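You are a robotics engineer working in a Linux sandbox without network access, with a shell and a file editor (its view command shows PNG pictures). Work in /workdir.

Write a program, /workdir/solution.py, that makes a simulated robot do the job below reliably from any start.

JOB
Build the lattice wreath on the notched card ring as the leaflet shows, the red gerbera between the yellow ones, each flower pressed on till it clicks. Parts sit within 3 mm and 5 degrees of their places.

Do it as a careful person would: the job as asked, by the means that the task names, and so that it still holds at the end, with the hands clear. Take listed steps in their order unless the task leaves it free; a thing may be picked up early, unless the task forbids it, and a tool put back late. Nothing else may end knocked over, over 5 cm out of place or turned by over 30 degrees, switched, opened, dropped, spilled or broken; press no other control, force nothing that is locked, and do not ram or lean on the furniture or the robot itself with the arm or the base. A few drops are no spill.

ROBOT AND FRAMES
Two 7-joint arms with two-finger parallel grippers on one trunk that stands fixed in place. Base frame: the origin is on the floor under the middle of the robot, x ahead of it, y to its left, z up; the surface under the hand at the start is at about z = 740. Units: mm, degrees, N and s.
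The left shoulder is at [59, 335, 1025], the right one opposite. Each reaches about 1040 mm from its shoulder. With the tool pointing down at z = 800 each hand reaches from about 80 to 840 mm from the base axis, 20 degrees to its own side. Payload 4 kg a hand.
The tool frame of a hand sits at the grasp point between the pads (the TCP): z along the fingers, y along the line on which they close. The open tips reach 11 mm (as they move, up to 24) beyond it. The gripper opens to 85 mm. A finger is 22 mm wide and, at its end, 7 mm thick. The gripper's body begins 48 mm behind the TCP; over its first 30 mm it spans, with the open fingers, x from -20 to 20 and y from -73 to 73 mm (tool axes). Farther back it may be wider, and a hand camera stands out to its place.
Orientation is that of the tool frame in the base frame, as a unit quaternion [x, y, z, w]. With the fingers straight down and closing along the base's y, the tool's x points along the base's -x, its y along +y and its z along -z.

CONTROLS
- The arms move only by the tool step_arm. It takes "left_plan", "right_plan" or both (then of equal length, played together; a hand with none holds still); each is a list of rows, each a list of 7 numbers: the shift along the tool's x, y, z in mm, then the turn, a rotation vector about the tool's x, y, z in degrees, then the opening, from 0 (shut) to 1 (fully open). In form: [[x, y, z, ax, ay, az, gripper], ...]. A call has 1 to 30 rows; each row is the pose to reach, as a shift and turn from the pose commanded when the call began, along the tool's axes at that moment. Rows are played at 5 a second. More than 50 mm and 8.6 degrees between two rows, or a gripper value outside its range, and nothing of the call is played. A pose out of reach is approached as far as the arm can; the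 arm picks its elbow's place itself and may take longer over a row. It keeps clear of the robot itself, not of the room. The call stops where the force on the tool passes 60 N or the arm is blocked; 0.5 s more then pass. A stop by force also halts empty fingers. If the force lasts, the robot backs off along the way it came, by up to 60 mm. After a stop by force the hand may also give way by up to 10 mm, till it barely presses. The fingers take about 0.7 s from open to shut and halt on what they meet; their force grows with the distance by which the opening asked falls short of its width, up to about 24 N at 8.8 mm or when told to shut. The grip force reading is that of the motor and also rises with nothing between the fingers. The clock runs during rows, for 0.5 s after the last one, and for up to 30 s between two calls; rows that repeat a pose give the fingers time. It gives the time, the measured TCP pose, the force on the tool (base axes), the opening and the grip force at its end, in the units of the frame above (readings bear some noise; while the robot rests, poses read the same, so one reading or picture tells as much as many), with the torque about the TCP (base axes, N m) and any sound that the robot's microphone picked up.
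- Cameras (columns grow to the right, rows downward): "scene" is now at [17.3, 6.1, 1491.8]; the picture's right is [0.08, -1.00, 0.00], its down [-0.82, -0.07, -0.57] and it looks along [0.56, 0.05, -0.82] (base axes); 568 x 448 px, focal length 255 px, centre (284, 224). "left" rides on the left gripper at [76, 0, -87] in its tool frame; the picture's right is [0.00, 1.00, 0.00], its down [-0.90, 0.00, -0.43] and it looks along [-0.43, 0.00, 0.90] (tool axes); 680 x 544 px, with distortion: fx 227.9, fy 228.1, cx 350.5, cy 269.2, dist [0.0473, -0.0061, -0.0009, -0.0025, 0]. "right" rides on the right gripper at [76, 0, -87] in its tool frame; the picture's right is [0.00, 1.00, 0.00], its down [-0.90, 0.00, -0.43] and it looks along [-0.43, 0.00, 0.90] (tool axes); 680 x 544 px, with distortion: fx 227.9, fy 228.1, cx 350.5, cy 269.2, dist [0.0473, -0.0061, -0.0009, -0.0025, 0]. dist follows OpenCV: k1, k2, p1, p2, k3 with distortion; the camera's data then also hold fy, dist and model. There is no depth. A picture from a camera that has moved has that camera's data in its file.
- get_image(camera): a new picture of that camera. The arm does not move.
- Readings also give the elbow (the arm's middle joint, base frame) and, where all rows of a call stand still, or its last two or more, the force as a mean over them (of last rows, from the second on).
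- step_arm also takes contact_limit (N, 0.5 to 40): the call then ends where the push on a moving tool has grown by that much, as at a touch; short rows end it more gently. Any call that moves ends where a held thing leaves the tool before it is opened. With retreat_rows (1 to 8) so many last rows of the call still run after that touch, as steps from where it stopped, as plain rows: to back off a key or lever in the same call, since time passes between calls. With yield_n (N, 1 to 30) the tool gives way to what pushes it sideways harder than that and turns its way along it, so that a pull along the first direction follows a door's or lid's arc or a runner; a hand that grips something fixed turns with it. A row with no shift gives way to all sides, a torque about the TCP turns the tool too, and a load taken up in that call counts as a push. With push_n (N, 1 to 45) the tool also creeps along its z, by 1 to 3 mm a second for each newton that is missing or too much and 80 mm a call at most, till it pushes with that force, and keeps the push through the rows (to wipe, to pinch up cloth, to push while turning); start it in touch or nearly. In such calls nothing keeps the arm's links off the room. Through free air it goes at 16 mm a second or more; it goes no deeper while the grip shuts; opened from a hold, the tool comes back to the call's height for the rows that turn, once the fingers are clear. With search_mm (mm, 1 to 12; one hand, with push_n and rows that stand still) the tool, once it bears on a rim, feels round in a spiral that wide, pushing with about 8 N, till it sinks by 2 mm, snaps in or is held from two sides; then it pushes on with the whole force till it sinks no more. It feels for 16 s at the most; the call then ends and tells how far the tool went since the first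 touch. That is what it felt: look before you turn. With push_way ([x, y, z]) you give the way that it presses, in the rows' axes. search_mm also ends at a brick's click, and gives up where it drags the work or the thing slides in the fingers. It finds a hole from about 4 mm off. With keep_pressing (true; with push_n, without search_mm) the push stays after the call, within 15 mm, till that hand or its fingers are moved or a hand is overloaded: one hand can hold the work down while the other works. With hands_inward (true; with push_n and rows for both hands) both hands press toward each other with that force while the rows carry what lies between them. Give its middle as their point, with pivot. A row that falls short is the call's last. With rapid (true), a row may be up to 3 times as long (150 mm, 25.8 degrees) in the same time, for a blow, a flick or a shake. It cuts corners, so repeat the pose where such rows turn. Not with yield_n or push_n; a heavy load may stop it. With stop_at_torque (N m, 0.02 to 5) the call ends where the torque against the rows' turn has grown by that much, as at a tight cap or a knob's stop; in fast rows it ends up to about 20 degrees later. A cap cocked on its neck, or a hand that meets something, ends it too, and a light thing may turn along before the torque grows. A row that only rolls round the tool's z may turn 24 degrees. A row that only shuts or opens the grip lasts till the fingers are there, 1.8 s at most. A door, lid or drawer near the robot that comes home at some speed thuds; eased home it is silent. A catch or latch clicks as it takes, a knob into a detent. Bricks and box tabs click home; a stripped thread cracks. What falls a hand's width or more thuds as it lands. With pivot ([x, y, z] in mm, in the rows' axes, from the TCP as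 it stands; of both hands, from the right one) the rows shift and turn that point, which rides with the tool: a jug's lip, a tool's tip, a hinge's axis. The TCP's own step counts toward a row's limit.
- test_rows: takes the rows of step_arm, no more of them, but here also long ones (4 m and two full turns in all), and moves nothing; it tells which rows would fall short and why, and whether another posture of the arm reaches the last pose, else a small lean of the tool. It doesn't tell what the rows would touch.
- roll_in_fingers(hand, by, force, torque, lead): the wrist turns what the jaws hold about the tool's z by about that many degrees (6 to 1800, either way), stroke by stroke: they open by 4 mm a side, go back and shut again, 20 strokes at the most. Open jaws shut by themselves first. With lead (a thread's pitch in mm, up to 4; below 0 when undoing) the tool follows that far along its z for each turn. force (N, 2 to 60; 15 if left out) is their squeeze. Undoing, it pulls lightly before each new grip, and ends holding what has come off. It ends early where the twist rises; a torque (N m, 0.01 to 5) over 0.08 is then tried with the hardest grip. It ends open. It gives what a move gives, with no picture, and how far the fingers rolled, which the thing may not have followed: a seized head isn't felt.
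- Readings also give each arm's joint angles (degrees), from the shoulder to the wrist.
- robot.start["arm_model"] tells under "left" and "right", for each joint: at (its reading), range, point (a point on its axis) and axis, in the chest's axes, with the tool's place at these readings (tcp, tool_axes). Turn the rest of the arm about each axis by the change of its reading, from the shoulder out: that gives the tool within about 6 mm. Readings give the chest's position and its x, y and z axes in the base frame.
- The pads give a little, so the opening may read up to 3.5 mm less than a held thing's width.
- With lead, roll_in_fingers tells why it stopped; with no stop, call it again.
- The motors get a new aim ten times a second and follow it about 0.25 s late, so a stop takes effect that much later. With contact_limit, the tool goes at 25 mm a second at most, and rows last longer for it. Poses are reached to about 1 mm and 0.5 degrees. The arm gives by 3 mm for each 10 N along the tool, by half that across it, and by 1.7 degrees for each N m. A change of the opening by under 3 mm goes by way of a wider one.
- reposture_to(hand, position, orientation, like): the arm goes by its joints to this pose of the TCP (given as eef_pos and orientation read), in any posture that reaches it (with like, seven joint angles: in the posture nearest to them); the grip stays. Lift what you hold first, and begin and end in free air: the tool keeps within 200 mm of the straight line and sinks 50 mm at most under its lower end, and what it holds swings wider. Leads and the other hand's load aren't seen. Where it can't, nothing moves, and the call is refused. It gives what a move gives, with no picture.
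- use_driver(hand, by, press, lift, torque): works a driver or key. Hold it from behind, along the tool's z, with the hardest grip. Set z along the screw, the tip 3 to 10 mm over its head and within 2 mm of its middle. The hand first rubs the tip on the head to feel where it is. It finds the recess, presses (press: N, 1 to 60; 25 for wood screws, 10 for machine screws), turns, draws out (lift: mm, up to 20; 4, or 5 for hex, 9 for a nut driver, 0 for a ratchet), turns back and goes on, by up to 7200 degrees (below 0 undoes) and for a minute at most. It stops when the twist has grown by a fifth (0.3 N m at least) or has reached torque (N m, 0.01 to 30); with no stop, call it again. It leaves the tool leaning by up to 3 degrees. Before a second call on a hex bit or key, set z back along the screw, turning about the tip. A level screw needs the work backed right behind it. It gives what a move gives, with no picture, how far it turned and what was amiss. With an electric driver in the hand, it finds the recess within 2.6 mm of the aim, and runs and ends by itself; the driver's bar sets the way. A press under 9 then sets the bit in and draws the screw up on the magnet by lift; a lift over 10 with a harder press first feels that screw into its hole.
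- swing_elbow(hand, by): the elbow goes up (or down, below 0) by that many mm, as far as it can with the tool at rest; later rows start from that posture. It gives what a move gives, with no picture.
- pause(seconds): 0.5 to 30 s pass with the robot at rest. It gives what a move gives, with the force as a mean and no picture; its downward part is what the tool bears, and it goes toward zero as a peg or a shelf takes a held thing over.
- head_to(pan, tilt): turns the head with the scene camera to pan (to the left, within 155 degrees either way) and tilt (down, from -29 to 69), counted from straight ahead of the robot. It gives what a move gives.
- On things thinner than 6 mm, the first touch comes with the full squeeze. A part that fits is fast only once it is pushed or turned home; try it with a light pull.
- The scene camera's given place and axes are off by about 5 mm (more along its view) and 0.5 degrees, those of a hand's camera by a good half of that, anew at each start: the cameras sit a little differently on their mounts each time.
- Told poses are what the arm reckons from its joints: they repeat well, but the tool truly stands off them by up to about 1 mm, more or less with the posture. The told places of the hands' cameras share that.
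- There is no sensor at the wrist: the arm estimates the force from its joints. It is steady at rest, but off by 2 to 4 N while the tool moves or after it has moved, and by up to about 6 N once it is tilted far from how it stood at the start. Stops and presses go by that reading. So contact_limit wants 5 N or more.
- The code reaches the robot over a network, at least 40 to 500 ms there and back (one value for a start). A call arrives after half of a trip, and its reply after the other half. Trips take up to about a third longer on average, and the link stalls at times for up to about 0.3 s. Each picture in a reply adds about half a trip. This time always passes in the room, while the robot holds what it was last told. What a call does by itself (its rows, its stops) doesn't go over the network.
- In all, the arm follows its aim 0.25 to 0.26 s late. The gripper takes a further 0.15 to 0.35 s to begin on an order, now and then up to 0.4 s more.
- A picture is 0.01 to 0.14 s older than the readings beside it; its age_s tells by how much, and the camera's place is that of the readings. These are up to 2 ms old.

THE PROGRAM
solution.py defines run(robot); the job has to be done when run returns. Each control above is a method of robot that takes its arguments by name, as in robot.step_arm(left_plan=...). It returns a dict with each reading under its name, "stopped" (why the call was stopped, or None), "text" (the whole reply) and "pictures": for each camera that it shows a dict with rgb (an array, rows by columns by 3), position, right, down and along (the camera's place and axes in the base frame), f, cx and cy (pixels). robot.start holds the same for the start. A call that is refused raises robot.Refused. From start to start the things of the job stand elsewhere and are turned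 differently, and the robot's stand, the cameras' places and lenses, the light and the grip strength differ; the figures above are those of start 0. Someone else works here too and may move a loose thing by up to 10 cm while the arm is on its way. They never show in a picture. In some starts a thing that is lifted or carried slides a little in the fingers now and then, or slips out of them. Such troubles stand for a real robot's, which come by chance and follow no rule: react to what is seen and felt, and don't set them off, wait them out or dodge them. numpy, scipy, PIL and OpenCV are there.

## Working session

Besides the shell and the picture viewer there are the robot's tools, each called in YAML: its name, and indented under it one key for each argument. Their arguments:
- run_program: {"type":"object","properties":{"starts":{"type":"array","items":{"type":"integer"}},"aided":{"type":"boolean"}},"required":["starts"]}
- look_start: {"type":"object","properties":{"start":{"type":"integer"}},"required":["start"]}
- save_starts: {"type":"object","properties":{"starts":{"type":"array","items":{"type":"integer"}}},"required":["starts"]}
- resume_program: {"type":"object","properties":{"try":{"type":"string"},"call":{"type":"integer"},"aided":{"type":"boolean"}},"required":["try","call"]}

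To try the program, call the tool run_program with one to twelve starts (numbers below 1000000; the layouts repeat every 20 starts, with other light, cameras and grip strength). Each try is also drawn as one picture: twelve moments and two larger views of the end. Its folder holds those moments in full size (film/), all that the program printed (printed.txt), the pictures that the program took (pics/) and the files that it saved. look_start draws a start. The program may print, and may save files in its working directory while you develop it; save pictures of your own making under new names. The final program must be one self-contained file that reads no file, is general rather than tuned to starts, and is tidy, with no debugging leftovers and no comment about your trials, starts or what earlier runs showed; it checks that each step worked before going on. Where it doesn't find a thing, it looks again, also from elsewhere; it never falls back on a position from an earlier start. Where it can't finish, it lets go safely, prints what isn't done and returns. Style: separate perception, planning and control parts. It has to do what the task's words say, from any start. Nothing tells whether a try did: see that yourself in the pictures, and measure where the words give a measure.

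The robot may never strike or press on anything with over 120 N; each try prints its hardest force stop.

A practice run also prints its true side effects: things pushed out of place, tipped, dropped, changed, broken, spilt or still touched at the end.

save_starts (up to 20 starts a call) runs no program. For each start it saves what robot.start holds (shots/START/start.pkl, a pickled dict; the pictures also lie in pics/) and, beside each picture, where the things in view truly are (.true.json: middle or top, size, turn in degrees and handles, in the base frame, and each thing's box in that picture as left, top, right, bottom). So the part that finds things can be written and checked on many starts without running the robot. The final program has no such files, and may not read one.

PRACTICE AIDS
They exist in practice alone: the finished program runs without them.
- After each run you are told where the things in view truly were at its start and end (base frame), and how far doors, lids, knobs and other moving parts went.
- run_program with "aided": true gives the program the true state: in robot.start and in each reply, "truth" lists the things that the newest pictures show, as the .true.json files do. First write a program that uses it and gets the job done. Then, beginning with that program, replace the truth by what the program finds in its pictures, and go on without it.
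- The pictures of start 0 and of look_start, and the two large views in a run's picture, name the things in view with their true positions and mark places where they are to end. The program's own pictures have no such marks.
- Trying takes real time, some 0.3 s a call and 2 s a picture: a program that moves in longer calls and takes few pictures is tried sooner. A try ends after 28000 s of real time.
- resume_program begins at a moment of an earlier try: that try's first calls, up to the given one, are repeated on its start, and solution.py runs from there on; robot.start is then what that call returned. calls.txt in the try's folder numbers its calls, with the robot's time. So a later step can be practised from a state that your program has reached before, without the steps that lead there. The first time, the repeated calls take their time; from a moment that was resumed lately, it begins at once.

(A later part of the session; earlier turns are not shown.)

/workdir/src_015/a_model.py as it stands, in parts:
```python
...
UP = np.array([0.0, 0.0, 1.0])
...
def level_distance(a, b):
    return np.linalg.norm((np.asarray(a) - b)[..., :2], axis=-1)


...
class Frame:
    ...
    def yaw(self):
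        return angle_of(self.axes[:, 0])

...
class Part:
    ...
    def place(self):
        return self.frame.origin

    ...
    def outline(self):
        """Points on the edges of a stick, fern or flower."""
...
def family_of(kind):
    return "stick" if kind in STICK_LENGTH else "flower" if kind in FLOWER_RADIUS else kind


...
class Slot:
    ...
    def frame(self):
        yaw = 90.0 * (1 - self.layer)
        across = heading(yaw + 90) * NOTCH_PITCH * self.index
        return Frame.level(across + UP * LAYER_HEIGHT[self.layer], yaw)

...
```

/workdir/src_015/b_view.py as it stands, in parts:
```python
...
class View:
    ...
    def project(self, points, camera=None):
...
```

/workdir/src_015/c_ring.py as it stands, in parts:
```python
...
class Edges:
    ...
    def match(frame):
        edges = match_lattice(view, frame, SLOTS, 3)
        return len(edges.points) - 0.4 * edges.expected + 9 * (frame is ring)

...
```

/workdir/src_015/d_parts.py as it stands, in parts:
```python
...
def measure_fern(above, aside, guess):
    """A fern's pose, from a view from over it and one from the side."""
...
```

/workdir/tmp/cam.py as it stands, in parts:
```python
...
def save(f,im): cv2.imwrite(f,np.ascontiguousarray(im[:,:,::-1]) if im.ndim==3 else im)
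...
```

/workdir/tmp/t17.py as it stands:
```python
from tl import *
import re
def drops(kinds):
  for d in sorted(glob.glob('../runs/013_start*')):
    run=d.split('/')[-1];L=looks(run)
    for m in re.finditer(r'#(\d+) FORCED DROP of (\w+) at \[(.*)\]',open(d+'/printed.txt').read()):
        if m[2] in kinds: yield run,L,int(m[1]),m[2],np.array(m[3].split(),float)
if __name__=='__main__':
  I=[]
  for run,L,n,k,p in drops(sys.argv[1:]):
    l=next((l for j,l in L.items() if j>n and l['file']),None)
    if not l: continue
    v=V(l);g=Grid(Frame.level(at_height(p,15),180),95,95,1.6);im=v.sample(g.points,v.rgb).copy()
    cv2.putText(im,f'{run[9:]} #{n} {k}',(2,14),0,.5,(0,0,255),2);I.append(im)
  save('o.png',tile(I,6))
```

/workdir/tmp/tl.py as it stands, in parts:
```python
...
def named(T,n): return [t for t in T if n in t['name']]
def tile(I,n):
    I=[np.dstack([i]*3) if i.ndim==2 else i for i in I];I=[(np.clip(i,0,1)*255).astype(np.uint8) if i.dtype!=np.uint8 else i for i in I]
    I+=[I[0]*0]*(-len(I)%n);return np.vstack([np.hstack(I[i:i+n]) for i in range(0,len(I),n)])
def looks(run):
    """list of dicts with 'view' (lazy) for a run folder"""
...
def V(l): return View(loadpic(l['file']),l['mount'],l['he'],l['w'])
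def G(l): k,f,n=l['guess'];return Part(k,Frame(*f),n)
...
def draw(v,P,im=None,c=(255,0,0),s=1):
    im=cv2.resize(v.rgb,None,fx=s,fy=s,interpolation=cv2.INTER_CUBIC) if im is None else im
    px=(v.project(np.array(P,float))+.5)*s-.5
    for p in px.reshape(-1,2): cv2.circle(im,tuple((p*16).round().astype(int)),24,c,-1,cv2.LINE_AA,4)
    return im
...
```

run_program:
  starts: [32,33,34,35,36,37,38,39,40,42,43,48]
  aided: true

```text
start 32: the program ran to its end; ended at 1538 s after 889 calls; force stops 0; side effects: none; picture: runs/015_start32/film.png
truly, at the start (base frame, mm): notched card ring middle [537.0, 43.0, 766.0], turned -89.0 degrees; long lattice stick middle [516.0, -143.0, 757.0], turned -1.0 degrees; long lattice stick middle [516.0, -170.0, 757.0], turned -1.0 degrees; long lattice stick middle [515.0, -197.0, 757.0], turned -1.0 degrees; short lattice stick middle [513.0, -305.0, 757.0], turned -1.0 degrees; short lattice stick middle [513.0, -332.0, 757.0], turned -1.0 degrees; long lattice stick middle [515.0, -224.0, 757.0], turned -1.0 degrees; long lattice stick middle [514.0, -251.0, 757.0], turned -1.0 degrees; long lattice stick middle [514.0, -278.0, 757.0], turned -1.0 degrees; short lattice stick middle [777.0, -226.0, 743.0], turned 49.0 degrees; short lattice stick middle [536.0, -471.0, 746.0], turned -77.0 degrees; bronze plait middle [553.0, 388.0, 747.0], turned -94.0 degrees; fern sprig middle [746.0, 171.0, 744.0], turned 91.0 degrees; fern sprig middle [728.0, 20.0, 744.0], turned -82.0 degrees; fern sprig middle [769.0, -195.0, 744.0], turned 32.0 degrees; fern sprig middle [717.0, -366.0, 744.0], turned 163.0 degrees
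truly, at the end (base frame, mm): notched card ring middle [539.0, 37.0, 766.0], turned -89.0 degrees; long lattice stick middle [539.0, 36.0, 748.0], turned -89.0 degrees; long lattice stick middle [577.0, 38.0, 748.0], turned -89.0 degrees; long lattice stick middle [501.0, 37.0, 748.0], turned 91.0 degrees; short lattice stick middle [615.0, 38.0, 748.0], turned -89.0 degrees; short lattice stick middle [462.0, 35.0, 748.0], turned 91.0 degrees; long lattice stick middle [538.0, 37.0, 755.0], turned 1.0 degrees; long lattice stick middle [539.0, -1.0, 755.0], turned 1.0 degrees; long lattice stick middle [538.0, 75.0, 755.0], turned 1.0 degrees; short lattice stick middle [538.0, 113.0, 755.0], turned 1.0 degrees; short lattice stick middle [540.0, -38.0, 755.0], turned -179.0 degrees; bronze plait middle [540.0, 37.0, 767.0], turned -89.0 degrees; fern sprig middle [523.0, 166.0, 778.0], turned 16.0 degrees; fern sprig middle [410.0, 48.0, 778.0], turned -105.0 degrees; fern sprig middle [664.0, 67.0, 778.0], turned 95.0 degrees; fern sprig middle [532.0, -126.0, 743.0], turned 174.0 degrees

start 33: the program ran to its end; ended at 1598 s after 891 calls; force stops 0; side effects: none; picture: runs/015_start33/film.png
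truly, at the start (base frame, mm): notched card ring middle [485.0, 142.0, 766.0], turned -90.0 degrees; long lattice stick middle [487.0, -50.0, 757.0], turned -1.0 degrees; long lattice stick middle [486.0, -77.0, 757.0], turned -1.0 degrees; long lattice stick middle [486.0, -104.0, 757.0], turned -1.0 degrees; short lattice stick middle [678.0, -378.0, 743.0], turned 112.0 degrees; short lattice stick middle [752.0, -274.0, 743.0], turned 74.0 degrees; long lattice stick middle [485.0, -131.0, 757.0], turned -1.0 degrees; long lattice stick middle [485.0, -158.0, 757.0], turned -1.0 degrees; long lattice stick middle [484.0, -185.0, 757.0], turned -1.0 degrees; short lattice stick middle [473.0, -404.0, 743.0], turned 161.0 degrees; short lattice stick middle [482.0, -292.0, 757.0], turned -1.0 degrees; bronze plait middle [486.0, 487.0, 747.0], turned -90.0 degrees; fern sprig middle [721.0, 413.0, 744.0], turned 44.0 degrees; fern sprig middle [700.0, 81.0, 744.0], turned 93.0 degrees; fern sprig middle [702.0, -59.0, 744.0], turned 118.0 degrees; fern sprig middle [666.0, -274.0, 744.0], turned 108.0 degrees
truly, at the end (base frame, mm): notched card ring middle [495.0, 118.0, 766.0], turned -89.0 degrees; long lattice stick middle [493.0, 156.0, 755.0], turned -179.0 degrees; long lattice stick middle [494.0, 80.0, 755.0], turned 1.0 degrees; long lattice stick middle [494.0, 117.0, 748.0], turned -89.0 degrees; short lattice stick middle [495.0, 41.0, 755.0], turned 1.0 degrees; short lattice stick middle [492.0, 194.0, 755.0], turned -179.0 degrees; long lattice stick middle [532.0, 119.0, 748.0], turned -89.0 degrees; long lattice stick middle [457.0, 118.0, 748.0], turned -89.0 degrees; long lattice stick middle [494.0, 118.0, 755.0], turned -179.0 degrees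; short lattice stick middle [418.0, 117.0, 748.0], turned -89.0 degrees; short lattice stick middle [570.0, 119.0, 748.0], turned -89.0 degrees; bronze plait middle [494.0, 117.0, 767.0], turned -89.0 degrees; fern sprig middle [479.0, 246.0, 778.0], turned 16.0 degrees; fern sprig middle [619.0, 146.0, 777.0], turned 95.0 degrees; fern sprig middle [469.0, -12.0, 778.0], turned -179.0 degrees; fern sprig middle [619.0, -162.0, 744.0], turned 43.0 degrees

start 34: the program ran to its end; ended at 1172 s after 747 calls; force stops 0; side effects: none; picture: runs/015_start34/film.png
truly, at the start (base frame, mm): notched card ring middle [382.0, 145.0, 766.0], turned -89.0 degrees; long lattice stick middle [376.0, -38.0, 757.0], turned 4.0 degrees; long lattice stick middle [378.0, -65.0, 757.0], turned 4.0 degrees; long lattice stick middle [380.0, -92.0, 757.0], turned 4.0 degrees; short lattice stick middle [387.0, -200.0, 757.0], turned 4.0 degrees; short lattice stick middle [636.0, -139.0, 743.0], turned 106.0 degrees; long lattice stick middle [381.0, -119.0, 757.0], turned 4.0 degrees; long lattice stick middle [383.0, -146.0, 757.0], turned 4.0 degrees; long lattice stick middle [385.0, -173.0, 757.0], turned 4.0 degrees; short lattice stick middle [390.0, -253.0, 757.0], turned 4.0 degrees; short lattice stick middle [344.0, -377.0, 743.0], turned -161.0 degrees; bronze plait middle [401.0, 482.0, 747.0], turned -89.0 degrees; fern sprig middle [667.0, 302.0, 744.0], turned 87.0 degrees; fern sprig middle [601.0, 86.0, 744.0], turned -72.0 degrees; fern sprig middle [638.0, -59.0, 749.0], turned -16.0 degrees; fern sprig middle [557.0, -291.0, 744.0], turned -86.0 degrees
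truly, at the end (base frame, mm): notched card ring middle [373.0, 146.0, 766.0], turned -87.0 degrees; long lattice stick middle [375.0, 109.0, 755.0], turned 3.0 degrees; long lattice stick middle [370.0, 184.0, 755.0], turned 3.0 degrees; long lattice stick middle [373.0, 146.0, 748.0], turned 93.0 degrees; short lattice stick middle [297.0, 143.0, 748.0], turned 93.0 degrees; short lattice stick middle [369.0, 222.0, 755.0], turned -177.0 degrees; long lattice stick middle [410.0, 148.0, 748.0], turned 93.0 degrees; long lattice stick middle [334.0, 145.0, 748.0], turned 93.0 degrees; long lattice stick middle [372.0, 146.0, 755.0], turned 3.0 degrees; short lattice stick middle [376.0, 70.0, 755.0], turned 3.0 degrees; short lattice stick middle [448.0, 150.0, 748.0], turned -87.0 degrees; bronze plait middle [372.0, 146.0, 767.0], turned -87.0 degrees; fern sprig middle [351.0, 17.0, 778.0], turned -179.0 degrees; fern sprig middle [497.0, 179.0, 778.0], turned 97.0 degrees; fern sprig middle [353.0, 275.0, 778.0], turned 20.0 degrees; fern sprig middle [343.0, 68.0, 766.0], turned -119.0 degrees

start 35: the program ran to its end; ended at 1159 s after 715 calls; force stops 0; side effects: none; picture: runs/015_start35/film.png
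truly, at the start (base frame, mm): notched card ring middle [497.0, 50.0, 766.0], turned -90.0 degrees; long lattice stick middle [464.0, -156.0, 757.0], turned 0.0 degrees; long lattice stick middle [464.0, -183.0, 757.0], turned 0.0 degrees; long lattice stick middle [464.0, -210.0, 757.0], turned 0.0 degrees; short lattice stick middle [680.0, -222.0, 743.0], turned -104.0 degrees; short lattice stick middle [463.0, -345.0, 757.0], turned 0.0 degrees; long lattice stick middle [464.0, -237.0, 757.0], turned 0.0 degrees; long lattice stick middle [464.0, -264.0, 757.0], turned 0.0 degrees; long lattice stick middle [464.0, -291.0, 757.0], turned 0.0 degrees; short lattice stick middle [463.0, -372.0, 757.0], turned 0.0 degrees; short lattice stick middle [618.0, -462.0, 743.0], turned 11.0 degrees; bronze plait middle [507.0, 393.0, 747.0], turned -97.0 degrees; fern sprig middle [711.0, 149.0, 744.0], turned -60.0 degrees; fern sprig middle [714.0, -94.0, 747.0], turned 118.0 degrees; fern sprig middle [734.0, -233.0, 744.0], turned 8.0 degrees; fern sprig middle [722.0, -364.0, 744.0], turned -94.0 degrees
truly, at the end (base frame, mm): notched card ring middle [548.0, 109.0, 766.0], turned -97.0 degrees; long lattice stick middle [548.0, 108.0, 748.0], turned 83.0 degrees; long lattice stick middle [586.0, 103.0, 748.0], turned -97.0 degrees; long lattice stick middle [510.0, 113.0, 748.0], turned 83.0 degrees; short lattice stick middle [624.0, 98.0, 748.0], turned -97.0 degrees; short lattice stick middle [473.0, 117.0, 748.0], turned 83.0 degrees; long lattice stick middle [547.0, 109.0, 755.0], turned -7.0 degrees; long lattice stick middle [543.0, 71.0, 755.0], turned -7.0 degrees; long lattice stick middle [553.0, 147.0, 755.0], turned -7.0 degrees; short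 lattice stick middle [538.0, 34.0, 755.0], turned -7.0 degrees; short lattice stick middle [557.0, 185.0, 755.0], turned -7.0 degrees; bronze plait middle [549.0, 107.0, 767.0], turned -97.0 degrees; fern sprig middle [422.0, 138.0, 778.0], turned -114.0 degrees; fern sprig middle [520.0, -53.0, 774.0], turned -135.0 degrees; fern sprig middle [552.0, 237.0, 778.0], turned 8.0 degrees; fern sprig middle [677.0, 119.0, 778.0], turned 86.0 degrees

start 36: the program ran to its end; ended at 1451 s after 766 calls; force stops 0; side effects: none; picture: runs/015_start36/film.png
truly, at the start (base frame, mm): notched card ring middle [447.0, 50.0, 766.0], turned -90.0 degrees; long lattice stick middle [421.0, -134.0, 757.0], turned -2.0 degrees; long lattice stick middle [420.0, -161.0, 757.0], turned -2.0 degrees; long lattice stick middle [419.0, -188.0, 757.0], turned -2.0 degrees; short lattice stick middle [416.0, -296.0, 757.0], turned -2.0 degrees; short lattice stick middle [657.0, -299.0, 743.0], turned 90.0 degrees; long lattice stick middle [419.0, -215.0, 757.0], turned -2.0 degrees; long lattice stick middle [418.0, -242.0, 757.0], turned -2.0 degrees; long lattice stick middle [417.0, -269.0, 757.0], turned -2.0 degrees; short lattice stick middle [487.0, -485.0, 743.0], turned 8.0 degrees; short lattice stick middle [414.0, -377.0, 757.0], turned -2.0 degrees; bronze plait middle [447.0, 375.0, 747.0], turned -90.0 degrees; fern sprig middle [658.0, 173.0, 744.0], turned -118.0 degrees; fern sprig middle [666.0, 6.0, 744.0], turned -49.0 degrees; fern sprig middle [596.0, -187.0, 744.0], turned -83.0 degrees; fern sprig middle [728.0, -228.0, 744.0], turned -166.0 degrees
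truly, at the end (base frame, mm): notched card ring middle [443.0, 69.0, 766.0], turned -97.0 degrees; long lattice stick middle [443.0, 69.0, 748.0], turned 83.0 degrees; long lattice stick middle [481.0, 64.0, 748.0], turned 83.0 degrees; long lattice stick middle [406.0, 74.0, 748.0], turned 83.0 degrees; short lattice stick middle [519.0, 60.0, 748.0], turned 83.0 degrees; short lattice stick middle [434.0, -7.0, 755.0], turned -7.0 degrees; long lattice stick middle [443.0, 69.0, 755.0], turned -7.0 degrees; long lattice stick middle [439.0, 31.0, 755.0], turned -7.0 degrees; long lattice stick middle [448.0, 106.0, 755.0], turned -7.0 degrees; short lattice stick middle [452.0, 144.0, 755.0], turned -7.0 degrees; short lattice stick middle [368.0, 78.0, 748.0], turned 83.0 degrees; bronze plait middle [442.0, 69.0, 767.0], turned -97.0 degrees; fern sprig middle [317.0, 99.0, 778.0], turned -113.0 degrees; fern sprig middle [446.0, 198.0, 778.0], turned 9.0 degrees; fern sprig middle [571.0, 80.0, 778.0], turned 88.0 degrees; fern sprig middle [401.0, -54.0, 778.0], turned 172.0 degrees

start 37: the program ran to its end; ended at 1175 s after 570 calls; force stops 0; side effects: none; picture: runs/015_start37/film.png
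truly, at the start (base frame, mm): notched card ring middle [497.0, 50.0, 766.0], turned -90.0 degrees; long lattice stick middle [488.0, -144.0, 757.0], turned 0.0 degrees; long lattice stick middle [488.0, -170.0, 757.0], turned 0.0 degrees; long lattice stick middle [488.0, -197.0, 757.0], turned 0.0 degrees; short lattice stick middle [569.0, -492.0, 743.0], turned -17.0 degrees; short lattice stick middle [488.0, -332.0, 757.0], turned 0.0 degrees; long lattice stick middle [488.0, -224.0, 757.0], turned 0.0 degrees; long lattice stick middle [488.0, -251.0, 757.0], turned 0.0 degrees; long lattice stick middle [488.0, -278.0, 757.0], turned 0.0 degrees; short lattice stick middle [737.0, -357.0, 746.0], turned -76.0 degrees; short lattice stick middle [488.0, -386.0, 757.0], turned 0.0 degrees; bronze plait middle [497.0, 375.0, 747.0], turned -90.0 degrees; fern sprig middle [730.0, 143.0, 744.0], turned -104.0 degrees; fern sprig middle [731.0, -99.0, 744.0], turned -44.0 degrees; fern sprig middle [732.0, -261.0, 744.0], turned -90.0 degrees; fern sprig middle [651.0, -274.0, 744.0], turned -83.0 degrees
truly, at the end (base frame, mm): notched card ring middle [496.0, 52.0, 766.0], turned -89.0 degrees; long lattice stick middle [496.0, 52.0, 748.0], turned 91.0 degrees; long lattice stick middle [534.0, 53.0, 748.0], turned -89.0 degrees; long lattice stick middle [458.0, 51.0, 748.0], turned 91.0 degrees; short lattice stick middle [494.0, 128.0, 755.0], turned 1.0 degrees; short lattice stick middle [573.0, 54.0, 748.0], turned -89.0 degrees; long lattice stick middle [496.0, 52.0, 755.0], turned 1.0 degrees; long lattice stick middle [497.0, 14.0, 755.0], turned 1.0 degrees; long lattice stick middle [496.0, 90.0, 755.0], turned 1.0 degrees; short lattice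 stick middle [498.0, -24.0, 755.0], turned -179.0 degrees; short lattice stick middle [421.0, 51.0, 748.0], turned 91.0 degrees; bronze plait middle [496.0, 53.0, 767.0], turned -89.0 degrees; fern sprig middle [366.0, 63.0, 778.0], turned -105.0 degrees; fern sprig middle [480.0, 181.0, 778.0], turned 19.0 degrees; fern sprig middle [473.0, -74.0, 778.0], turned 179.0 degrees; fern sprig middle [622.0, 82.0, 778.0], turned 94.0 degrees

start 38: the program ran to its end; ended at 1931 s after 1182 calls; force stops 0; side effects: none; picture: runs/015_start38/film.png
truly, at the start (base frame, mm): notched card ring middle [497.0, 0.0, 766.0], turned -90.0 degrees; long lattice stick middle [474.0, -184.0, 757.0], turned -3.0 degrees; long lattice stick middle [473.0, -211.0, 757.0], turned -3.0 degrees; long lattice stick middle [471.0, -238.0, 757.0], turned -3.0 degrees; short lattice stick middle [466.0, -346.0, 757.0], turned -3.0 degrees; short lattice stick middle [772.0, -336.0, 747.0], turned 26.0 degrees; long lattice stick middle [470.0, -265.0, 757.0], turned -3.0 degrees; long lattice stick middle [469.0, -292.0, 757.0], turned -3.0 degrees; long lattice stick middle [467.0, -319.0, 757.0], turned -3.0 degrees; short lattice stick middle [487.0, -520.0, 743.0], turned 174.0 degrees; short lattice stick middle [462.0, -427.0, 757.0], turned -3.0 degrees; bronze plait middle [480.0, 351.0, 747.0], turned -92.0 degrees; fern sprig middle [705.0, 169.0, 744.0], turned -82.0 degrees; fern sprig middle [717.0, -20.0, 744.0], turned -66.0 degrees; fern sprig middle [716.0, -192.0, 744.0], turned -177.0 degrees; fern sprig middle [774.0, -326.0, 744.0], turned 80.0 degrees
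truly, at the end (base frame, mm): notched card ring middle [500.0, -7.0, 766.0], turned -89.0 degrees; long lattice stick middle [501.0, -8.0, 748.0], turned 91.0 degrees; long lattice stick middle [539.0, -7.0, 748.0], turned 91.0 degrees; long lattice stick middle [463.0, -7.0, 748.0], turned 91.0 degrees; short lattice stick middle [576.0, -6.0, 748.0], turned 91.0 degrees; short lattice stick middle [498.0, 69.0, 756.0], turned -179.0 degrees; long lattice stick middle [501.0, -7.0, 755.0], turned 1.0 degrees; long lattice stick middle [502.0, -45.0, 755.0], turned 1.0 degrees; long lattice stick middle [500.0, 31.0, 755.0], turned 1.0 degrees; short lattice stick middle [502.0, -83.0, 755.0], turned -179.0 degrees; short lattice stick middle [425.0, -8.0, 748.0], turned 91.0 degrees; bronze plait middle [500.0, -5.0, 767.0], turned -89.0 degrees; fern sprig middle [626.0, 23.0, 778.0], turned 94.0 degrees; fern sprig middle [371.0, 5.0, 778.0], turned -105.0 degrees; fern sprig middle [716.0, -192.0, 744.0], turned -177.0 degrees; fern sprig middle [494.0, 90.0, 760.0], turned 6.0 degrees

start 39: the program ran to its end; ended at 1842 s after 1024 calls; force stops 0; side effects: none; picture: runs/015_start39/film.png
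truly, at the start (base frame, mm): notched card ring middle [447.0, -50.0, 766.0], turned -90.0 degrees; long lattice stick middle [424.0, -233.0, 757.0], turned -4.0 degrees; long lattice stick middle [422.0, -260.0, 757.0], turned -4.0 degrees; long lattice stick middle [420.0, -287.0, 757.0], turned -4.0 degrees; short lattice stick middle [393.0, -598.0, 743.0], turned 11.0 degrees; short lattice stick middle [708.0, -404.0, 747.0], turned -49.0 degrees; long lattice stick middle [418.0, -314.0, 757.0], turned -4.0 degrees; long lattice stick middle [417.0, -341.0, 757.0], turned -4.0 degrees; long lattice stick middle [415.0, -368.0, 757.0], turned -4.0 degrees; short lattice stick middle [409.0, -449.0, 757.0], turned -4.0 degrees; short lattice stick middle [407.0, -476.0, 757.0], turned -4.0 degrees; bronze plait middle [434.0, 281.0, 747.0], turned -88.0 degrees; fern sprig middle [649.0, 283.0, 744.0], turned 57.0 degrees; fern sprig middle [674.0, -127.0, 744.0], turned -128.0 degrees; fern sprig middle [589.0, -268.0, 744.0], turned -69.0 degrees; fern sprig middle [727.0, -373.0, 744.0], turned 33.0 degrees
truly, at the end (base frame, mm): notched card ring middle [452.0, -53.0, 766.0], turned -90.0 degrees; long lattice stick middle [452.0, -53.0, 748.0], turned 90.0 degrees; long lattice stick middle [490.0, -53.0, 748.0], turned 90.0 degrees; long lattice stick middle [414.0, -53.0, 748.0], turned 90.0 degrees; short lattice stick middle [452.0, 23.0, 756.0], turned 0.0 degrees; short lattice stick middle [528.0, -53.0, 748.0], turned -90.0 degrees; long lattice stick middle [452.0, -53.0, 755.0], turned 0.0 degrees; long lattice stick middle [451.0, -91.0, 755.0], turned 0.0 degrees; long lattice stick middle [451.0, -15.0, 755.0], turned 0.0 degrees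; short lattice stick middle [376.0, -53.0, 748.0], turned 90.0 degrees; short lattice stick middle [453.0, -129.0, 755.0], turned 0.0 degrees; bronze plait middle [451.0, -52.0, 767.0], turned -90.0 degrees; fern sprig middle [468.0, 142.0, 744.0], turned 69.0 degrees; fern sprig middle [323.0, -39.0, 778.0], turned -105.0 degrees; fern sprig middle [438.0, 75.0, 778.0], turned 14.0 degrees; fern sprig middle [577.0, -25.0, 778.0], turned 93.0 degrees

start 40: the program ran to its end; ended at 876 s after 562 calls; force stops 0; side effects: none; picture: runs/015_start40/film.png
truly, at the start (base frame, mm): notched card ring middle [397.0, 50.0, 766.0], turned -90.0 degrees; long lattice stick middle [365.0, -127.0, 757.0], turned 1.0 degrees; long lattice stick middle [366.0, -154.0, 757.0], turned 1.0 degrees; long lattice stick middle [367.0, -181.0, 757.0], turned 1.0 degrees; short lattice stick middle [369.0, -289.0, 757.0], turned 1.0 degrees; short lattice stick middle [635.0, -183.0, 743.0], turned 111.0 degrees; long lattice stick middle [367.0, -208.0, 757.0], turned 1.0 degrees; long lattice stick middle [368.0, -235.0, 757.0], turned 1.0 degrees; long lattice stick middle [368.0, -262.0, 757.0], turned 1.0 degrees; short lattice stick middle [370.0, -343.0, 757.0], turned 1.0 degrees; short lattice stick middle [441.0, -473.0, 743.0], turned 166.0 degrees; bronze plait middle [405.0, 377.0, 747.0], turned -89.0 degrees; fern sprig middle [601.0, 145.0, 744.0], turned 90.0 degrees; fern sprig middle [669.0, -1.0, 744.0], turned -87.0 degrees; fern sprig middle [597.0, -142.0, 749.0], turned -169.0 degrees; fern sprig middle [637.0, -280.0, 744.0], turned 153.0 degrees
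truly, at the end (base frame, mm): notched card ring middle [375.0, 71.0, 766.0], turned -81.0 degrees; long lattice stick middle [412.0, 77.0, 748.0], turned 99.0 degrees; long lattice stick middle [375.0, 70.0, 748.0], turned 99.0 degrees; long lattice stick middle [338.0, 64.0, 748.0], turned 99.0 degrees; short lattice stick middle [450.0, 83.0, 748.0], turned 99.0 degrees; short lattice stick middle [387.0, -4.0, 755.0], turned 9.0 degrees; long lattice stick middle [375.0, 71.0, 755.0], turned 9.0 degrees; long lattice stick middle [380.0, 33.0, 755.0], turned 9.0 degrees; long lattice stick middle [370.0, 109.0, 755.0], turned 9.0 degrees; short lattice stick middle [300.0, 59.0, 748.0], turned 99.0 degrees; short lattice stick middle [363.0, 146.0, 755.0], turned -171.0 degrees; bronze plait middle [374.0, 70.0, 767.0], turned -81.0 degrees; fern sprig middle [496.0, 116.0, 778.0], turned 101.0 degrees; fern sprig middle [245.0, 64.0, 778.0], turned -97.0 degrees; fern sprig middle [341.0, 197.0, 778.0], turned 26.0 degrees; fern sprig middle [368.0, -58.0, 778.0], turned -174.0 degrees

start 42: the program ran to its end; ended at 1487 s after 878 calls; force stops 0; side effects: none; picture: runs/015_start42/film.png
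truly, at the start (base frame, mm): notched card ring middle [497.0, 100.0, 766.0], turned -90.0 degrees; long lattice stick middle [479.0, -86.0, 757.0], turned 0.0 degrees; long lattice stick middle [479.0, -113.0, 757.0], turned 0.0 degrees; long lattice stick middle [478.0, -140.0, 757.0], turned 0.0 degrees; short lattice stick middle [478.0, -248.0, 757.0], turned 0.0 degrees; short lattice stick middle [478.0, -275.0, 757.0], turned 0.0 degrees; long lattice stick middle [478.0, -167.0, 757.0], turned 0.0 degrees; long lattice stick middle [478.0, -194.0, 757.0], turned 0.0 degrees; long lattice stick middle [478.0, -221.0, 757.0], turned 0.0 degrees; short lattice stick middle [442.0, -412.0, 743.0], turned -7.0 degrees; short lattice stick middle [815.0, -236.0, 747.0], turned -163.0 degrees; bronze plait middle [484.0, 438.0, 747.0], turned -89.0 degrees; fern sprig middle [689.0, 219.0, 744.0], turned 100.0 degrees; fern sprig middle [718.0, 26.0, 744.0], turned 110.0 degrees; fern sprig middle [701.0, -113.0, 744.0], turned -160.0 degrees; fern sprig middle [753.0, -256.0, 744.0], turned 175.0 degrees
truly, at the end (base frame, mm): notched card ring middle [497.0, 95.0, 766.0], turned -89.0 degrees; long lattice stick middle [496.0, 133.0, 755.0], turned -179.0 degrees; long lattice stick middle [497.0, 95.0, 748.0], turned -89.0 degrees; long lattice stick middle [535.0, 95.0, 748.0], turned -89.0 degrees; short lattice stick middle [574.0, 95.0, 748.0], turned -89.0 degrees; short lattice stick middle [421.0, 94.0, 748.0], turned 91.0 degrees; long lattice stick middle [460.0, 95.0, 748.0], turned 91.0 degrees; long lattice stick middle [496.0, 95.0, 755.0], turned 1.0 degrees; long lattice stick middle [497.0, 57.0, 755.0], turned 1.0 degrees; short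 lattice stick middle [499.0, 19.0, 755.0], turned 0.0 degrees; short lattice stick middle [495.0, 171.0, 755.0], turned -179.0 degrees; bronze plait middle [498.0, 95.0, 767.0], turned -89.0 degrees; fern sprig middle [622.0, 124.0, 778.0], turned 94.0 degrees; fern sprig middle [482.0, 224.0, 778.0], turned 16.0 degrees; fern sprig middle [368.0, 107.0, 778.0], turned -106.0 degrees; fern sprig middle [471.0, -31.0, 778.0], turned 177.0 degrees

start 43: the program ran to its end; ended at 743 s after 463 calls; force stops 0; side effects: none; picture: runs/015_start43/film.png
truly, at the start (base frame, mm): notched card ring middle [486.0, -2.0, 766.0], turned -89.0 degrees; long lattice stick middle [466.0, -184.0, 757.0], turned 1.0 degrees; long lattice stick middle [467.0, -211.0, 757.0], turned 1.0 degrees; long lattice stick middle [467.0, -238.0, 757.0], turned 1.0 degrees; short lattice stick middle [470.0, -346.0, 757.0], turned 1.0 degrees; short lattice stick middle [529.0, -511.0, 743.0], turned 9.0 degrees; long lattice stick middle [468.0, -265.0, 757.0], turned 1.0 degrees; long lattice stick middle [469.0, -292.0, 757.0], turned 1.0 degrees; long lattice stick middle [469.0, -319.0, 757.0], turned 1.0 degrees; short lattice stick middle [706.0, -378.0, 743.0], turned -90.0 degrees; short lattice stick middle [472.0, -427.0, 757.0], turned 1.0 degrees; bronze plait middle [487.0, 345.0, 747.0], turned -87.0 degrees; fern sprig middle [704.0, 138.0, 744.0], turned -86.0 degrees; fern sprig middle [700.0, -19.0, 744.0], turned -94.0 degrees; fern sprig middle [708.0, -159.0, 744.0], turned -120.0 degrees; fern sprig middle [741.0, -339.0, 748.0], turned 32.0 degrees
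truly, at the end (base frame, mm): notched card ring middle [487.0, -5.0, 766.0], turned -88.0 degrees; long lattice stick middle [486.0, -4.0, 748.0], turned 92.0 degrees; long lattice stick middle [524.0, -3.0, 748.0], turned 92.0 degrees; long lattice stick middle [448.0, -6.0, 748.0], turned 92.0 degrees; short lattice stick middle [562.0, -1.0, 748.0], turned 92.0 degrees; short lattice stick middle [490.0, -81.0, 755.0], turned 2.0 degrees; long lattice stick middle [486.0, -4.0, 755.0], turned 2.0 degrees; long lattice stick middle [488.0, -43.0, 755.0], turned 2.0 degrees; long lattice stick middle [484.0, 33.0, 755.0], turned 2.0 degrees; short lattice stick middle [484.0, 72.0, 755.0], turned -178.0 degrees; short lattice stick middle [410.0, -8.0, 748.0], turned 92.0 degrees; bronze plait middle [486.0, -6.0, 767.0], turned -88.0 degrees; fern sprig middle [357.0, 4.0, 778.0], turned -104.0 degrees; fern sprig middle [468.0, 124.0, 778.0], turned 19.0 degrees; fern sprig middle [464.0, -133.0, 778.0], turned -179.0 degrees; fern sprig middle [612.0, 28.0, 778.0], turned 95.0 degrees

start 48: the program ran to its end; ended at 890 s after 525 calls; force stops 0; side effects: none; picture: runs/015_start48/film.png
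truly, at the start (base frame, mm): notched card ring middle [427.0, 84.0, 766.0], turned -89.0 degrees; long lattice stick middle [427.0, -114.0, 757.0], turned 1.0 degrees; long lattice stick middle [427.0, -141.0, 757.0], turned 1.0 degrees; long lattice stick middle [428.0, -168.0, 757.0], turned 1.0 degrees; short lattice stick middle [657.0, -226.0, 746.0], turned -95.0 degrees; short lattice stick middle [431.0, -303.0, 757.0], turned 1.0 degrees; long lattice stick middle [429.0, -195.0, 757.0], turned 1.0 degrees; long lattice stick middle [429.0, -222.0, 757.0], turned 1.0 degrees; long lattice stick middle [430.0, -249.0, 757.0], turned 1.0 degrees; short lattice stick middle [432.0, -330.0, 757.0], turned 1.0 degrees; short lattice stick middle [449.0, -454.0, 746.0], turned 62.0 degrees; bronze plait middle [437.0, 448.0, 747.0], turned -94.0 degrees; fern sprig middle [679.0, 85.0, 744.0], turned -86.0 degrees; fern sprig middle [674.0, -223.0, 751.0], turned -25.0 degrees; fern sprig middle [673.0, -121.0, 745.0], turned 13.0 degrees; fern sprig middle [434.0, -455.0, 752.0], turned -160.0 degrees
truly, at the end (base frame, mm): notched card ring middle [430.0, 79.0, 766.0], turned -87.0 degrees; long lattice stick middle [430.0, 79.0, 748.0], turned 93.0 degrees; long lattice stick middle [468.0, 81.0, 748.0], turned 93.0 degrees; long lattice stick middle [392.0, 77.0, 748.0], turned 93.0 degrees; short lattice stick middle [434.0, 3.0, 755.0], turned -177.0 degrees; short lattice stick middle [506.0, 83.0, 748.0], turned 93.0 degrees; long lattice stick middle [430.0, 79.0, 755.0], turned 3.0 degrees; long lattice stick middle [432.0, 41.0, 755.0], turned 3.0 degrees; long lattice stick middle [428.0, 117.0, 755.0], turned 3.0 degrees; short lattice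 stick middle [354.0, 75.0, 748.0], turned 93.0 degrees; short lattice stick middle [426.0, 155.0, 755.0], turned -177.0 degrees; bronze plait middle [431.0, 79.0, 767.0], turned -87.0 degrees; fern sprig middle [301.0, 85.0, 778.0], turned -102.0 degrees; fern sprig middle [554.0, 114.0, 778.0], turned 96.0 degrees; fern sprig middle [409.0, 208.0, 778.0], turned 20.0 degrees; fern sprig middle [410.0, -50.0, 778.0], turned -178.0 degrees
```

```bash
cd /workdir; cat sm.sh pr.sh; for s in 32 33 34 35 36 37 38 39 40 42 43 48; do echo "== $s: drops $(grep -c 'FORCED DROP' runs/015_start$s/printed.txt)"; grep -h "^Trouble\|^Stopped\|wreath is" runs/015_start$s/printed.txt | sed 's/Trouble with //; s/closed to [0-9]* mm/closed to N/' | cut -c1-90 | sort | uniq -c | sort -rn | awk '{$1=$1; printf "%s; ", $0}'; echo; done
```

```text
#!/bin/bash
# troubles of each start of a run
for d in /workdir/runs/$1_start*; do echo "== $(basename $d)"; grep -E "^(Trouble|Stopped|The wreath|Traceback|Not |[A-Za-z]*Error)|thud" $d/printed.txt | cut -c1-150 | uniq -c; done
#!/bin/bash
# short form of a run's log
grep -v "ODD {'stopped" /workdir/runs/$1/printed.txt | sed -e "s/the force on the tool changed by as much as was asked; the commanded pose now lies on the row's line, as far along as the tool got/FORCE/" -e 's/  */ /g' -e 's/step_arm //' | cut -c1-230
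== 32: drops 13
12 the last look at a fern: it doesn't lie as it should; 10 a yellow flower: it slipped out of the fingers; 10 a fern: it isn't where it was seen; 1 a white flower: it slipped out of the fingers; 1 a short stick: it slipped out of the fingers; 1 a long stick: it slipped out of the fingers; 1 a fern: none is to be seen; 1 a fern: it slipped out of the fingers; 1 Trouble: GAVE UP the last look at a fern; 1 Trouble: GAVE UP a fern; 1 The wreath is built.; 
== 33: drops 8
12 the last look at a fern: it doesn't lie as it should; 8 a fern: something is in the way of the fingers; 5 a yellow flower: the fingers closed to N, not 55; 5 a yellow flower: it slipped out of the fingers; 3 a fern: it slipped out of the fingers; 2 a yellow flower: it isn't where it was seen; 2 a fern: none is to be seen; 1 a yellow flower: out of reach; 1 Trouble: GAVE UP the last look at a fern; 1 Trouble: GAVE UP a yellow flower; 1 Trouble: GAVE UP a fern; 1 The wreath is built.; 
== 34: drops 7
12 the last look at a fern: it doesn't lie as it should; 7 a fern: it isn't where it was seen; 6 a yellow flower: it slipped out of the fingers; 3 a fern: it slipped out of the fingers; 2 a fern: none is to be seen; 1 a fern: something is in the way of the fingers; 1 Trouble: GAVE UP the last look at a fern; 1 Trouble: GAVE UP a fern; 1 The wreath is built.; 
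== 35: drops 3
12 the last look at a fern: it doesn't lie as it should; 9 a yellow flower: the fingers closed to N, not 55; 2 a fern: it slipped out of the fingers; 1 a yellow flower: the ring isn't where it was; 1 a yellow flower: it slipped out of the fingers; 1 a yellow flower: it isn't where it was seen; 1 a red flower: it slipped out of the fingers; 1 Trouble: GAVE UP the last look at a fern; 1 Trouble: GAVE UP a yellow flower; 1 The wreath is built.; 
== 36: drops 8
5 a fern: it slipped out of the fingers; 4 a fern: something is in the way of the fingers; 2 a white flower: it slipped out of the fingers; 2 a fern: it isn't where it was seen; 1 a yellow flower: it slipped out of the fingers; 1 a white flower: the fingers closed to N, not 44; 1 a fern: the fingers closed to N, not 16; 1 The wreath is built.; 
== 37: drops 8
6 a fern: it slipped out of the fingers; 2 a yellow flower: it slipped out of the fingers; 1 a fern: the fingers closed to N, not 16; 1 The wreath is built.; 
== 38: drops 11
24 the last look at a fern: out of reach; 15 a fern: it isn't where it was seen; 14 a white flower: out of reach; 12 the last look at a fern: it doesn't lie as it should; 8 a fern: it slipped out of the fingers; 3 a fern: it doesn't go onto its peg; 3 Trouble: GAVE UP the last look at a fern; 2 a white flower: it slipped out of the fingers; 2 a fern: the fingers closed to N, not 16; 2 a fern: something is in the way of the fingers; 2 Trouble: GAVE UP a fern; 1 a white flower: none is to be seen; 1 a long stick: it slipped out of the fingers; 1 Trouble: GAVE UP a white flower; 1 The wreath is built.; 
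== 39: drops 11
14 a fern: it isn't where it was seen; 12 the last look at a fern: it doesn't lie as it should; 9 a red flower: none is to be seen; 9 a fern: something is in the way of the fingers; 4 a white flower: it slipped out of the fingers; 3 a red flower: it slipped out of the fingers; 3 a fern: it slipped out of the fingers; 1 a fern: it doesn't go onto its peg; 1 Trouble: GAVE UP the last look at a fern; 1 Trouble: GAVE UP a red flower; 1 Trouble: GAVE UP a fern; 1 Trouble putting it back: it slipped out of the fingers; 1 The wreath is built.; 
== 40: drops 4
2 a yellow flower: it slipped out of the fingers; 2 a yellow flower: it isn't where it was seen; 1 a red flower: it slipped out of the fingers; 1 a fern: it slipped out of the fingers; 1 The wreath is built.; 
== 42: drops 8
4 a yellow flower: out of reach; 4 a yellow flower: it isn't where it was seen; 3 a yellow flower: the fingers closed to N, not 55; 3 a red flower: it slipped out of the fingers; 2 a yellow flower: it slipped out of the fingers; 2 a fern: it slipped out of the fingers; 1 the plait: something is in the way of the fingers; 1 Trouble: GAVE UP a yellow flower; 1 Trouble putting it back: it slipped out of the fingers; 1 The wreath is built.; 
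== 43: drops 3
1 the plait: it slipped out of the fingers; 1 a white flower: it slipped out of the fingers; 1 a short stick: it slipped out of the fingers; 1 a red flower: it slipped out of the fingers; 1 The wreath is built.; 
== 48: drops 3
2 a white flower: it slipped out of the fingers; 1 a yellow flower: it slipped out of the fingers; 1 a fern: the fingers closed to N, not 16; 1 The wreath is built.; 
```

```bash
cd /workdir; cat > tr.sh <<'EOF'
#!/bin/bash
# tr.sh RUN pattern before after : log around the first GAVE UP of pattern, compact
./pr.sh $1 | grep -v "swing\|ODD" | sed -e 's/Trouble with /T /; s/off aim \[[^]]*\]//; s/ q7 [-0-9.]*//; s/\(\.[0-9]\)[0-9]*/\1/g' | awk -v a="$2" -v b="$3" '{ if (match($0,/#[0-9]+/)) n=substr($0,RSTART+1,RLENGTH-1)+0; if (n>=a && n<=b) print }' | cut -c1-170
EOF
chmod +x tr.sh; for s in 32 33 34 38 39; do echo == $s; ./tr.sh 015_start$s 200 900 | grep "done a fern\|done the plait\|GAVE UP a fern\|DROP of fern" | cut -c1-40 | tr '\n' ';'; echo; done
```

```text
== 32
#257 t=421.6 done the plait; ring [536.3;#274 t=445.4 done a fern; ring [537.5 40;#292 t=473.3 done a fern; ring [537.6 38;#310 t=501.4 done a fern; ring [537.2 39; #320 FORCED DROP of fern at [557.1 -89.;Trouble: GAVE UP a fern;
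== 33
#241 t=420.0 done the plait; ring [523.0; #252 FORCED DROP of fern at [668.5 82.4;#280 t=483.3 done a fern; ring [522.3 11;#297 t=507.4 done a fern; ring [523.2 11;#323 t=551.4 done a fern; ring [523.3 11; #333 FORCED DROP of fern at [ 660.2 -28; #346 FORCED DROP of fern at [ 593.9 -17;Trouble: GAVE UP a fern;
== 34
#258 t=392.6 done the plait; ring [376.6;#284 t=428.6 done a fern; ring [376.0 14;#314 t=472.1 done a fern; ring [376.6 14;#335 t=510.5 done a fern; ring [375.8 14; #358 FORCED DROP of fern at [317.8 121.;Trouble: GAVE UP a fern;
== 38
#253 t=393.2 done the plait; ring [496.7; #263 FORCED DROP of fern at [570.4 33.7; #281 FORCED DROP of fern at [607.4 247.;#301 t=460.5 done a fern; ring [497.5 -4; #311 FORCED DROP of fern at [578.6 166.; #324 FORCED DROP of fern at [563.2 175.; #337 FORCED DROP of fern at [438.5 110.; #391 FORCED DROP of fern at [638.9 -55.;Trouble: GAVE UP a fern; #546 FORCED DROP of fern at [438.5 107.; #625 FORCED DROP of fern at [ 466.5 -27;Trouble: GAVE UP a fern;#715 t=1183.3 done a fern; ring [499.1 -;
== 39
#255 t=433.5 done the plait; ring [449.3; #266 FORCED DROP of fern at [391.5 64.4; #336 FORCED DROP of fern at [624.7 243.; #349 FORCED DROP of fern at [447.8 103.;Trouble: GAVE UP a fern; #464 FORCED DROP of fern at [ 612.4 -17;#484 t=849.7 done a fern; ring [449.4 -5;#572 t=1018.2 done a fern; ring [451.2 -;#636 t=1137.1 done a fern; ring [450.9 -;
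```

```bash
cd /workdir; ./tr.sh 015_start32 320 345; echo ==33; ./tr.sh 015_start33 346 385; echo ==34; ./tr.sh 015_start34 335 385; echo ==39; ./tr.sh 015_start39 266 300; cat tmp/t21.py
```

```text
 #320 FORCED DROP of fern at [557.1 -89.1 848. ]
T a fern: it slipped out of the fingers
T a fern: it isn't where it was seen
T a fern: it isn't where it was seen
T a fern: it isn't where it was seen
T a fern: it isn't where it was seen
T a fern: it isn't where it was seen
T a fern: it isn't where it was seen
T a fern: none is to be seen
T a fern: it isn't where it was seen
T a fern: it isn't where it was seen
T a fern: it isn't where it was seen
T a fern: it isn't where it was seen
Trouble: GAVE UP a fern
==33
 #346 None thud [([594.1, -171.9, 847.6], 30.0)]
 #346 FORCED DROP of fern at [ 593.9 -172.0 848. ]
T a fern: it slipped out of the fingers
 #353 seen right fern [ 584.7 -193.2 740. ] yaw 43.2 tilt 0.0 L 0.0 true-est [ 0.3 -0.5 -0.5 ] yaw 43.0 tilt 0
 #353 grasp cost 99 hold 0 tips [ 584.7 -193.2 741.5 ] lean [ 0. -0. 0.] yaw 223 
 #355 stopped in row 7 (right hand): FORCE None [([585.0, -192.8, 782.3], 28.4)]
T a fern: something is in the way of the fingers
 #361 seen right fern [ 585.2 -192.9 740. ] yaw 43.5 tilt 0.0 L 0.0 true-est [ 0.0 -1.0 -0.5 ] yaw 43.0 tilt 0
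 #367 seen right fern [ 585.2 -193.1 740. ] yaw 44.2 tilt 0.0 L 0.0 true-est [ 0.4 -1.3 -0.5 ] yaw 43.0 tilt 0
 #367 grasp cost 208 hold 40 tips [ 588.7 -189.6 741.5 ] lean [ 0. -0. 0.] yaw 224 
 #369 stopped in row 6 (right hand): FORCE None [([588.9, -189.7, 782.2], 28.4)]
T a fern: something is in the way of the fingers
 #375 seen right fern [ 585.1 -193.2 740. ] yaw 43.5 tilt 0.0 L 0.0 true-est [ 0.1 -0.8 -0.5 ] yaw 43.0 tilt 0
 #381 seen right fern [ 584.9 -193.1 740. ] yaw 43.7 tilt 0.0 L 0.0 true-est [ 0.4 -1.0 -0.5 ] yaw 43.0 tilt 0
 #381 grasp cost 229 hold 110 tips [ 584.9 -193.1 744.5 ] lean [ 0. -0. 0.] yaw 194 MAKESHIFT
 #383 stopped in row 8 (right hand): FORCE None [([586.0, -193.9, 778.5], 28.4)]
T a fern: something is in the way of the fingers
==34
 #335 leaf off 0.8 match 0.8 seat yaw -179.2 true-est [-0.3 -0.5 -0.5 ] yaw -179.0 tilt 0
#335 t=510.5 done a fern; ring [375.8 146.7] 2.5 true-est [1.1 0.2 0. ] yaw -88.0 tilt 0
 #340 seen right fern [ 553.1 -243.9 740. ] yaw -85.0 tilt 0.0 L 0.0 true-est [-0.1 -0.7 -0.5 ] yaw -86.0 tilt 0
 #340 grasp cost 62 hold 60 tips [ 553.1 -243.9 741.5 ] lean [ 0. -0. 0.] yaw -85 
 #345 picked fern in hand [-0.9 -0.0 25.9] w 16.1  yaw -85.0 tilt 0.2 tw 95 true-est [ 0.2 -0.0 -0.2] yaw -85.0 tilt 0
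 #345 FORCED TURN -17
 #346 stopped in row 12 (right hand): the held thing left the tool; the commanded pose is now the measured one thud [([407.8, -26.0, 847.3], 0.0)]
T a fern: it slipped out of the fingers
 #352 seen right fern [479.0 -88.4 758.8 ] yaw -104.3 tilt 3.0 L 0.0 true-est [-0.5 -0.3 2.1] yaw -106.0 tilt 0
 #352 grasp cost 145 hold 60 tips [478.9 -88.6 760.2] lean [ 0. -0. 0.] yaw -104 
 #357 picked fern in hand [ 0.0 0.0 26.1 ] w 16.1  yaw -104.2 tilt 3.0 tw 135 true-est [-1.2 -0.1 1.9] yaw -106.0 tilt 0
 #358 None thud [([317.6, 122.2, 847.1], 30.0)]
 #358 FORCED DROP of fern at [317.8 121.8 848. ]
T a fern: it slipped out of the fingers
 #367 seen right fern [346.0 94.1 741.0] yaw -98.3 tilt 28.5 L 0.0 true-est [ 4.5 13.1 -1.2] yaw -117.0 tilt 26
 #374 seen left fern [345.5 95.1 740.9] yaw -101.5 tilt 27.0 L 0.0 true-est [ 7.3 12.4 -0.1 ] yaw -117.0 tilt 26
 #374 grasp cost 556 hold 0 tips [345.9 97.1 745.4] lean [ 0. -0. 0.] yaw 78 
 #376 stopped in row 7 (left hand): FORCE None [([346.1, 97.2, 782.1], 28.1)]
T a fern: something is in the way of the fingers
T a fern: it isn't where it was seen
==39
 #266 FORCED DROP of fern at [391.5 64.4 836.6]
T a fern: it slipped out of the fingers
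 #275 seen left fern [475.0 87.9 766.2] yaw -166.3 tilt 3.0 L 0.0 true-est [4.2 4.1 9.6] yaw 20.0 tilt 0
 #275 grasp cost 485 hold 0 tips [474.8 87.9 771.2] lean [ 0. -0. 0.] yaw 14 
 #277 stopped in row 8 (left hand): FORCE None [([475.1, 87.7, 799.3], 28.4)]
T a fern: something is in the way of the fingers
T a fern: it isn't where it was seen
T a fern: it isn't where it was seen
T a fern: it isn't where it was seen
T a fern: it isn't where it was seen
T a fern: it isn't where it was seen
from t17 import *
I=[]
for run,L,n,k,p in drops(['fern']):
    l=next((l for j,l in L.items() if j>n and l['file']),None)
    b=[l for j,l in L.items() if j<n][-1]
    T=[t for t in named(l['truth'],'fern')]
    old=[t['centre'] for j,x in L.items() if n-40<j<n for t in named(x['truth'],'fern')]
    N=[t for t in T if min(np.abs(np.array(t['centre'])-o).max() for o in old)>3] or T
    t=min(N,key=lambda t:level_distance(t['centre'],p))
    v=V(l);g=Grid(Frame.level(np.array(t['centre'],float),180),80,80,1.5);im=v.sample(g.points,v.rgb).copy()
    cv2.putText(im,f'{run[9:]} #{n} z{t["centre"][2]:.0f} t{t["tilt"]}',(2,14),0,.5,(0,0,255),2);I.append(im)
save('o.png',tile(I,7))
```

```bash
cd /workdir/tmp; export OMP_NUM_THREADS=1; cat > t28.py <<'EOF'
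"""inspect pairs: run:n-range, family -> crops with measured outline"""
from tl import *
def pairs(run,fam):
    L=looks(run)
    for n,l in L.items():
        m=[k for k in (n-2,n-3) if k in L and 'inspect' in L[k]['where'] and L[k]['file']]
        if l['file'] and l['where'][-1]=='inspect' and m and family_of(l['guess'][0])==fam and L[m[0]]['guess'] is l['guess']: yield n,l,L[m[0]]
def crop(v,c,p,txt,sz=220,s=1.0):
    im=cv2.resize(v.rgb,None,fx=s,fy=s,interpolation=cv2.INTER_CUBIC)
    if p is not None: im=draw(v,p.outline[::2],im,c=(255,0,255),s=s)
    c=(v.project(c)*s).astype(int);im=cv2.getRectSubPix(im,(sz,sz),(int(c[0]),int(c[1])));cv2.putText(im,txt,(2,12),0,.42,(255,255,255),1);return im
if __name__=='__main__':
    I=[]
    for run in sys.argv[1:]:
        seen=[]
        for n,l,k in pairs(run,'fern'):
            g=G(l);T=named(l['truth'],'fern');t=min(T,key=lambda t:level_distance(t['centre'],g.middle)) if T else None
            key=np.r_[g.place[:2],g.frame.yaw/3]
            if any(np.abs(key-s).max()<9 for s in seen): continue
            seen.append(key)
            a,b=V(l),V(k);p=measure_fern(a,b,g)
            ok=p and t and np.linalg.norm(p.frame([46.5,0,4.5])-t['centre'])<4
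            if ok: continue
            print(run,n,'guess',g.place[:2],g.frame.yaw.__round__(),'true',t and (t['centre'],t['yaw'],t['tilt']),'est',p and (p.frame([46.5,0,4.5]).round(),round(p.frame.yaw),round(p.frame.tilt)))
            I+=[crop(v,g.frame([20,0,10]),p,f'{run[9:]} #{n}') for v in (a,b)]
    save('o.png',tile(I,8))
EOF
python3 t28.py 015_start{32,33,34,35,36,37,38,39,42,48}
```

```text
015_start32 335 guess [ 586.16 -109.27] 174 true ([533.0, -110.0, 759.0], 175.0, 90) est None
015_start34 367 guess [361.61  99.56] -114 true ([345.0, 69.0, 766.0], -117.0, 26) est (array([340.,  56., 767.]), -98, 28)
015_start34 374 guess [346.04  94.16] -98 true ([345.0, 69.0, 766.0], -117.0, 26) est (array([338.,  57., 766.]), -102, 27)
015_start36 307 guess [318.45  29.63] 72 true ([331.0, 66.0, 778.0], -108.0, 0) est (array([334.,  76., 775.]), 61, 4)
015_start36 485 guess [341.51  45.47] 84 true ([307.0, 70.0, 778.0], -119.0, 0) est None
015_start38 344 guess [438.21 116.68] 6 true ([484.0, 119.0, 778.0], 9.0, 0) est None
015_start38 362 guess [525.61 129.91] -168 true ([484.0, 119.0, 778.0], 9.0, 0) est None
015_start38 478 guess [524.89 116.97] -177 true ([483.0, 118.0, 778.0], 10.0, 0) est (array([478., 116., 776.]), -177, 9)
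015_start38 554 guess [448.82  79.42] 6 true ([494.0, 88.0, 766.0], 5.0, 133) est None
015_start38 605 guess [450.45 120.42] 24 true ([483.0, 128.0, 778.0], 21.0, 0) est None
015_start38 702 guess [ 466.49 -250.81] 78 true ([474.0, -204.0, 748.0], 80.0, 4) est (array([ 474., -206.,  744.]), 80, 0)
015_start39 275 guess [478.83 104.57] -156 true ([434.0, 81.0, 778.0], 20.0, 0) est (array([430.,  77., 768.]), -166, 3)
015_start39 283 guess [467.72  99.2 ] -156 true ([434.0, 80.0, 778.0], 20.0, 0) est None
```

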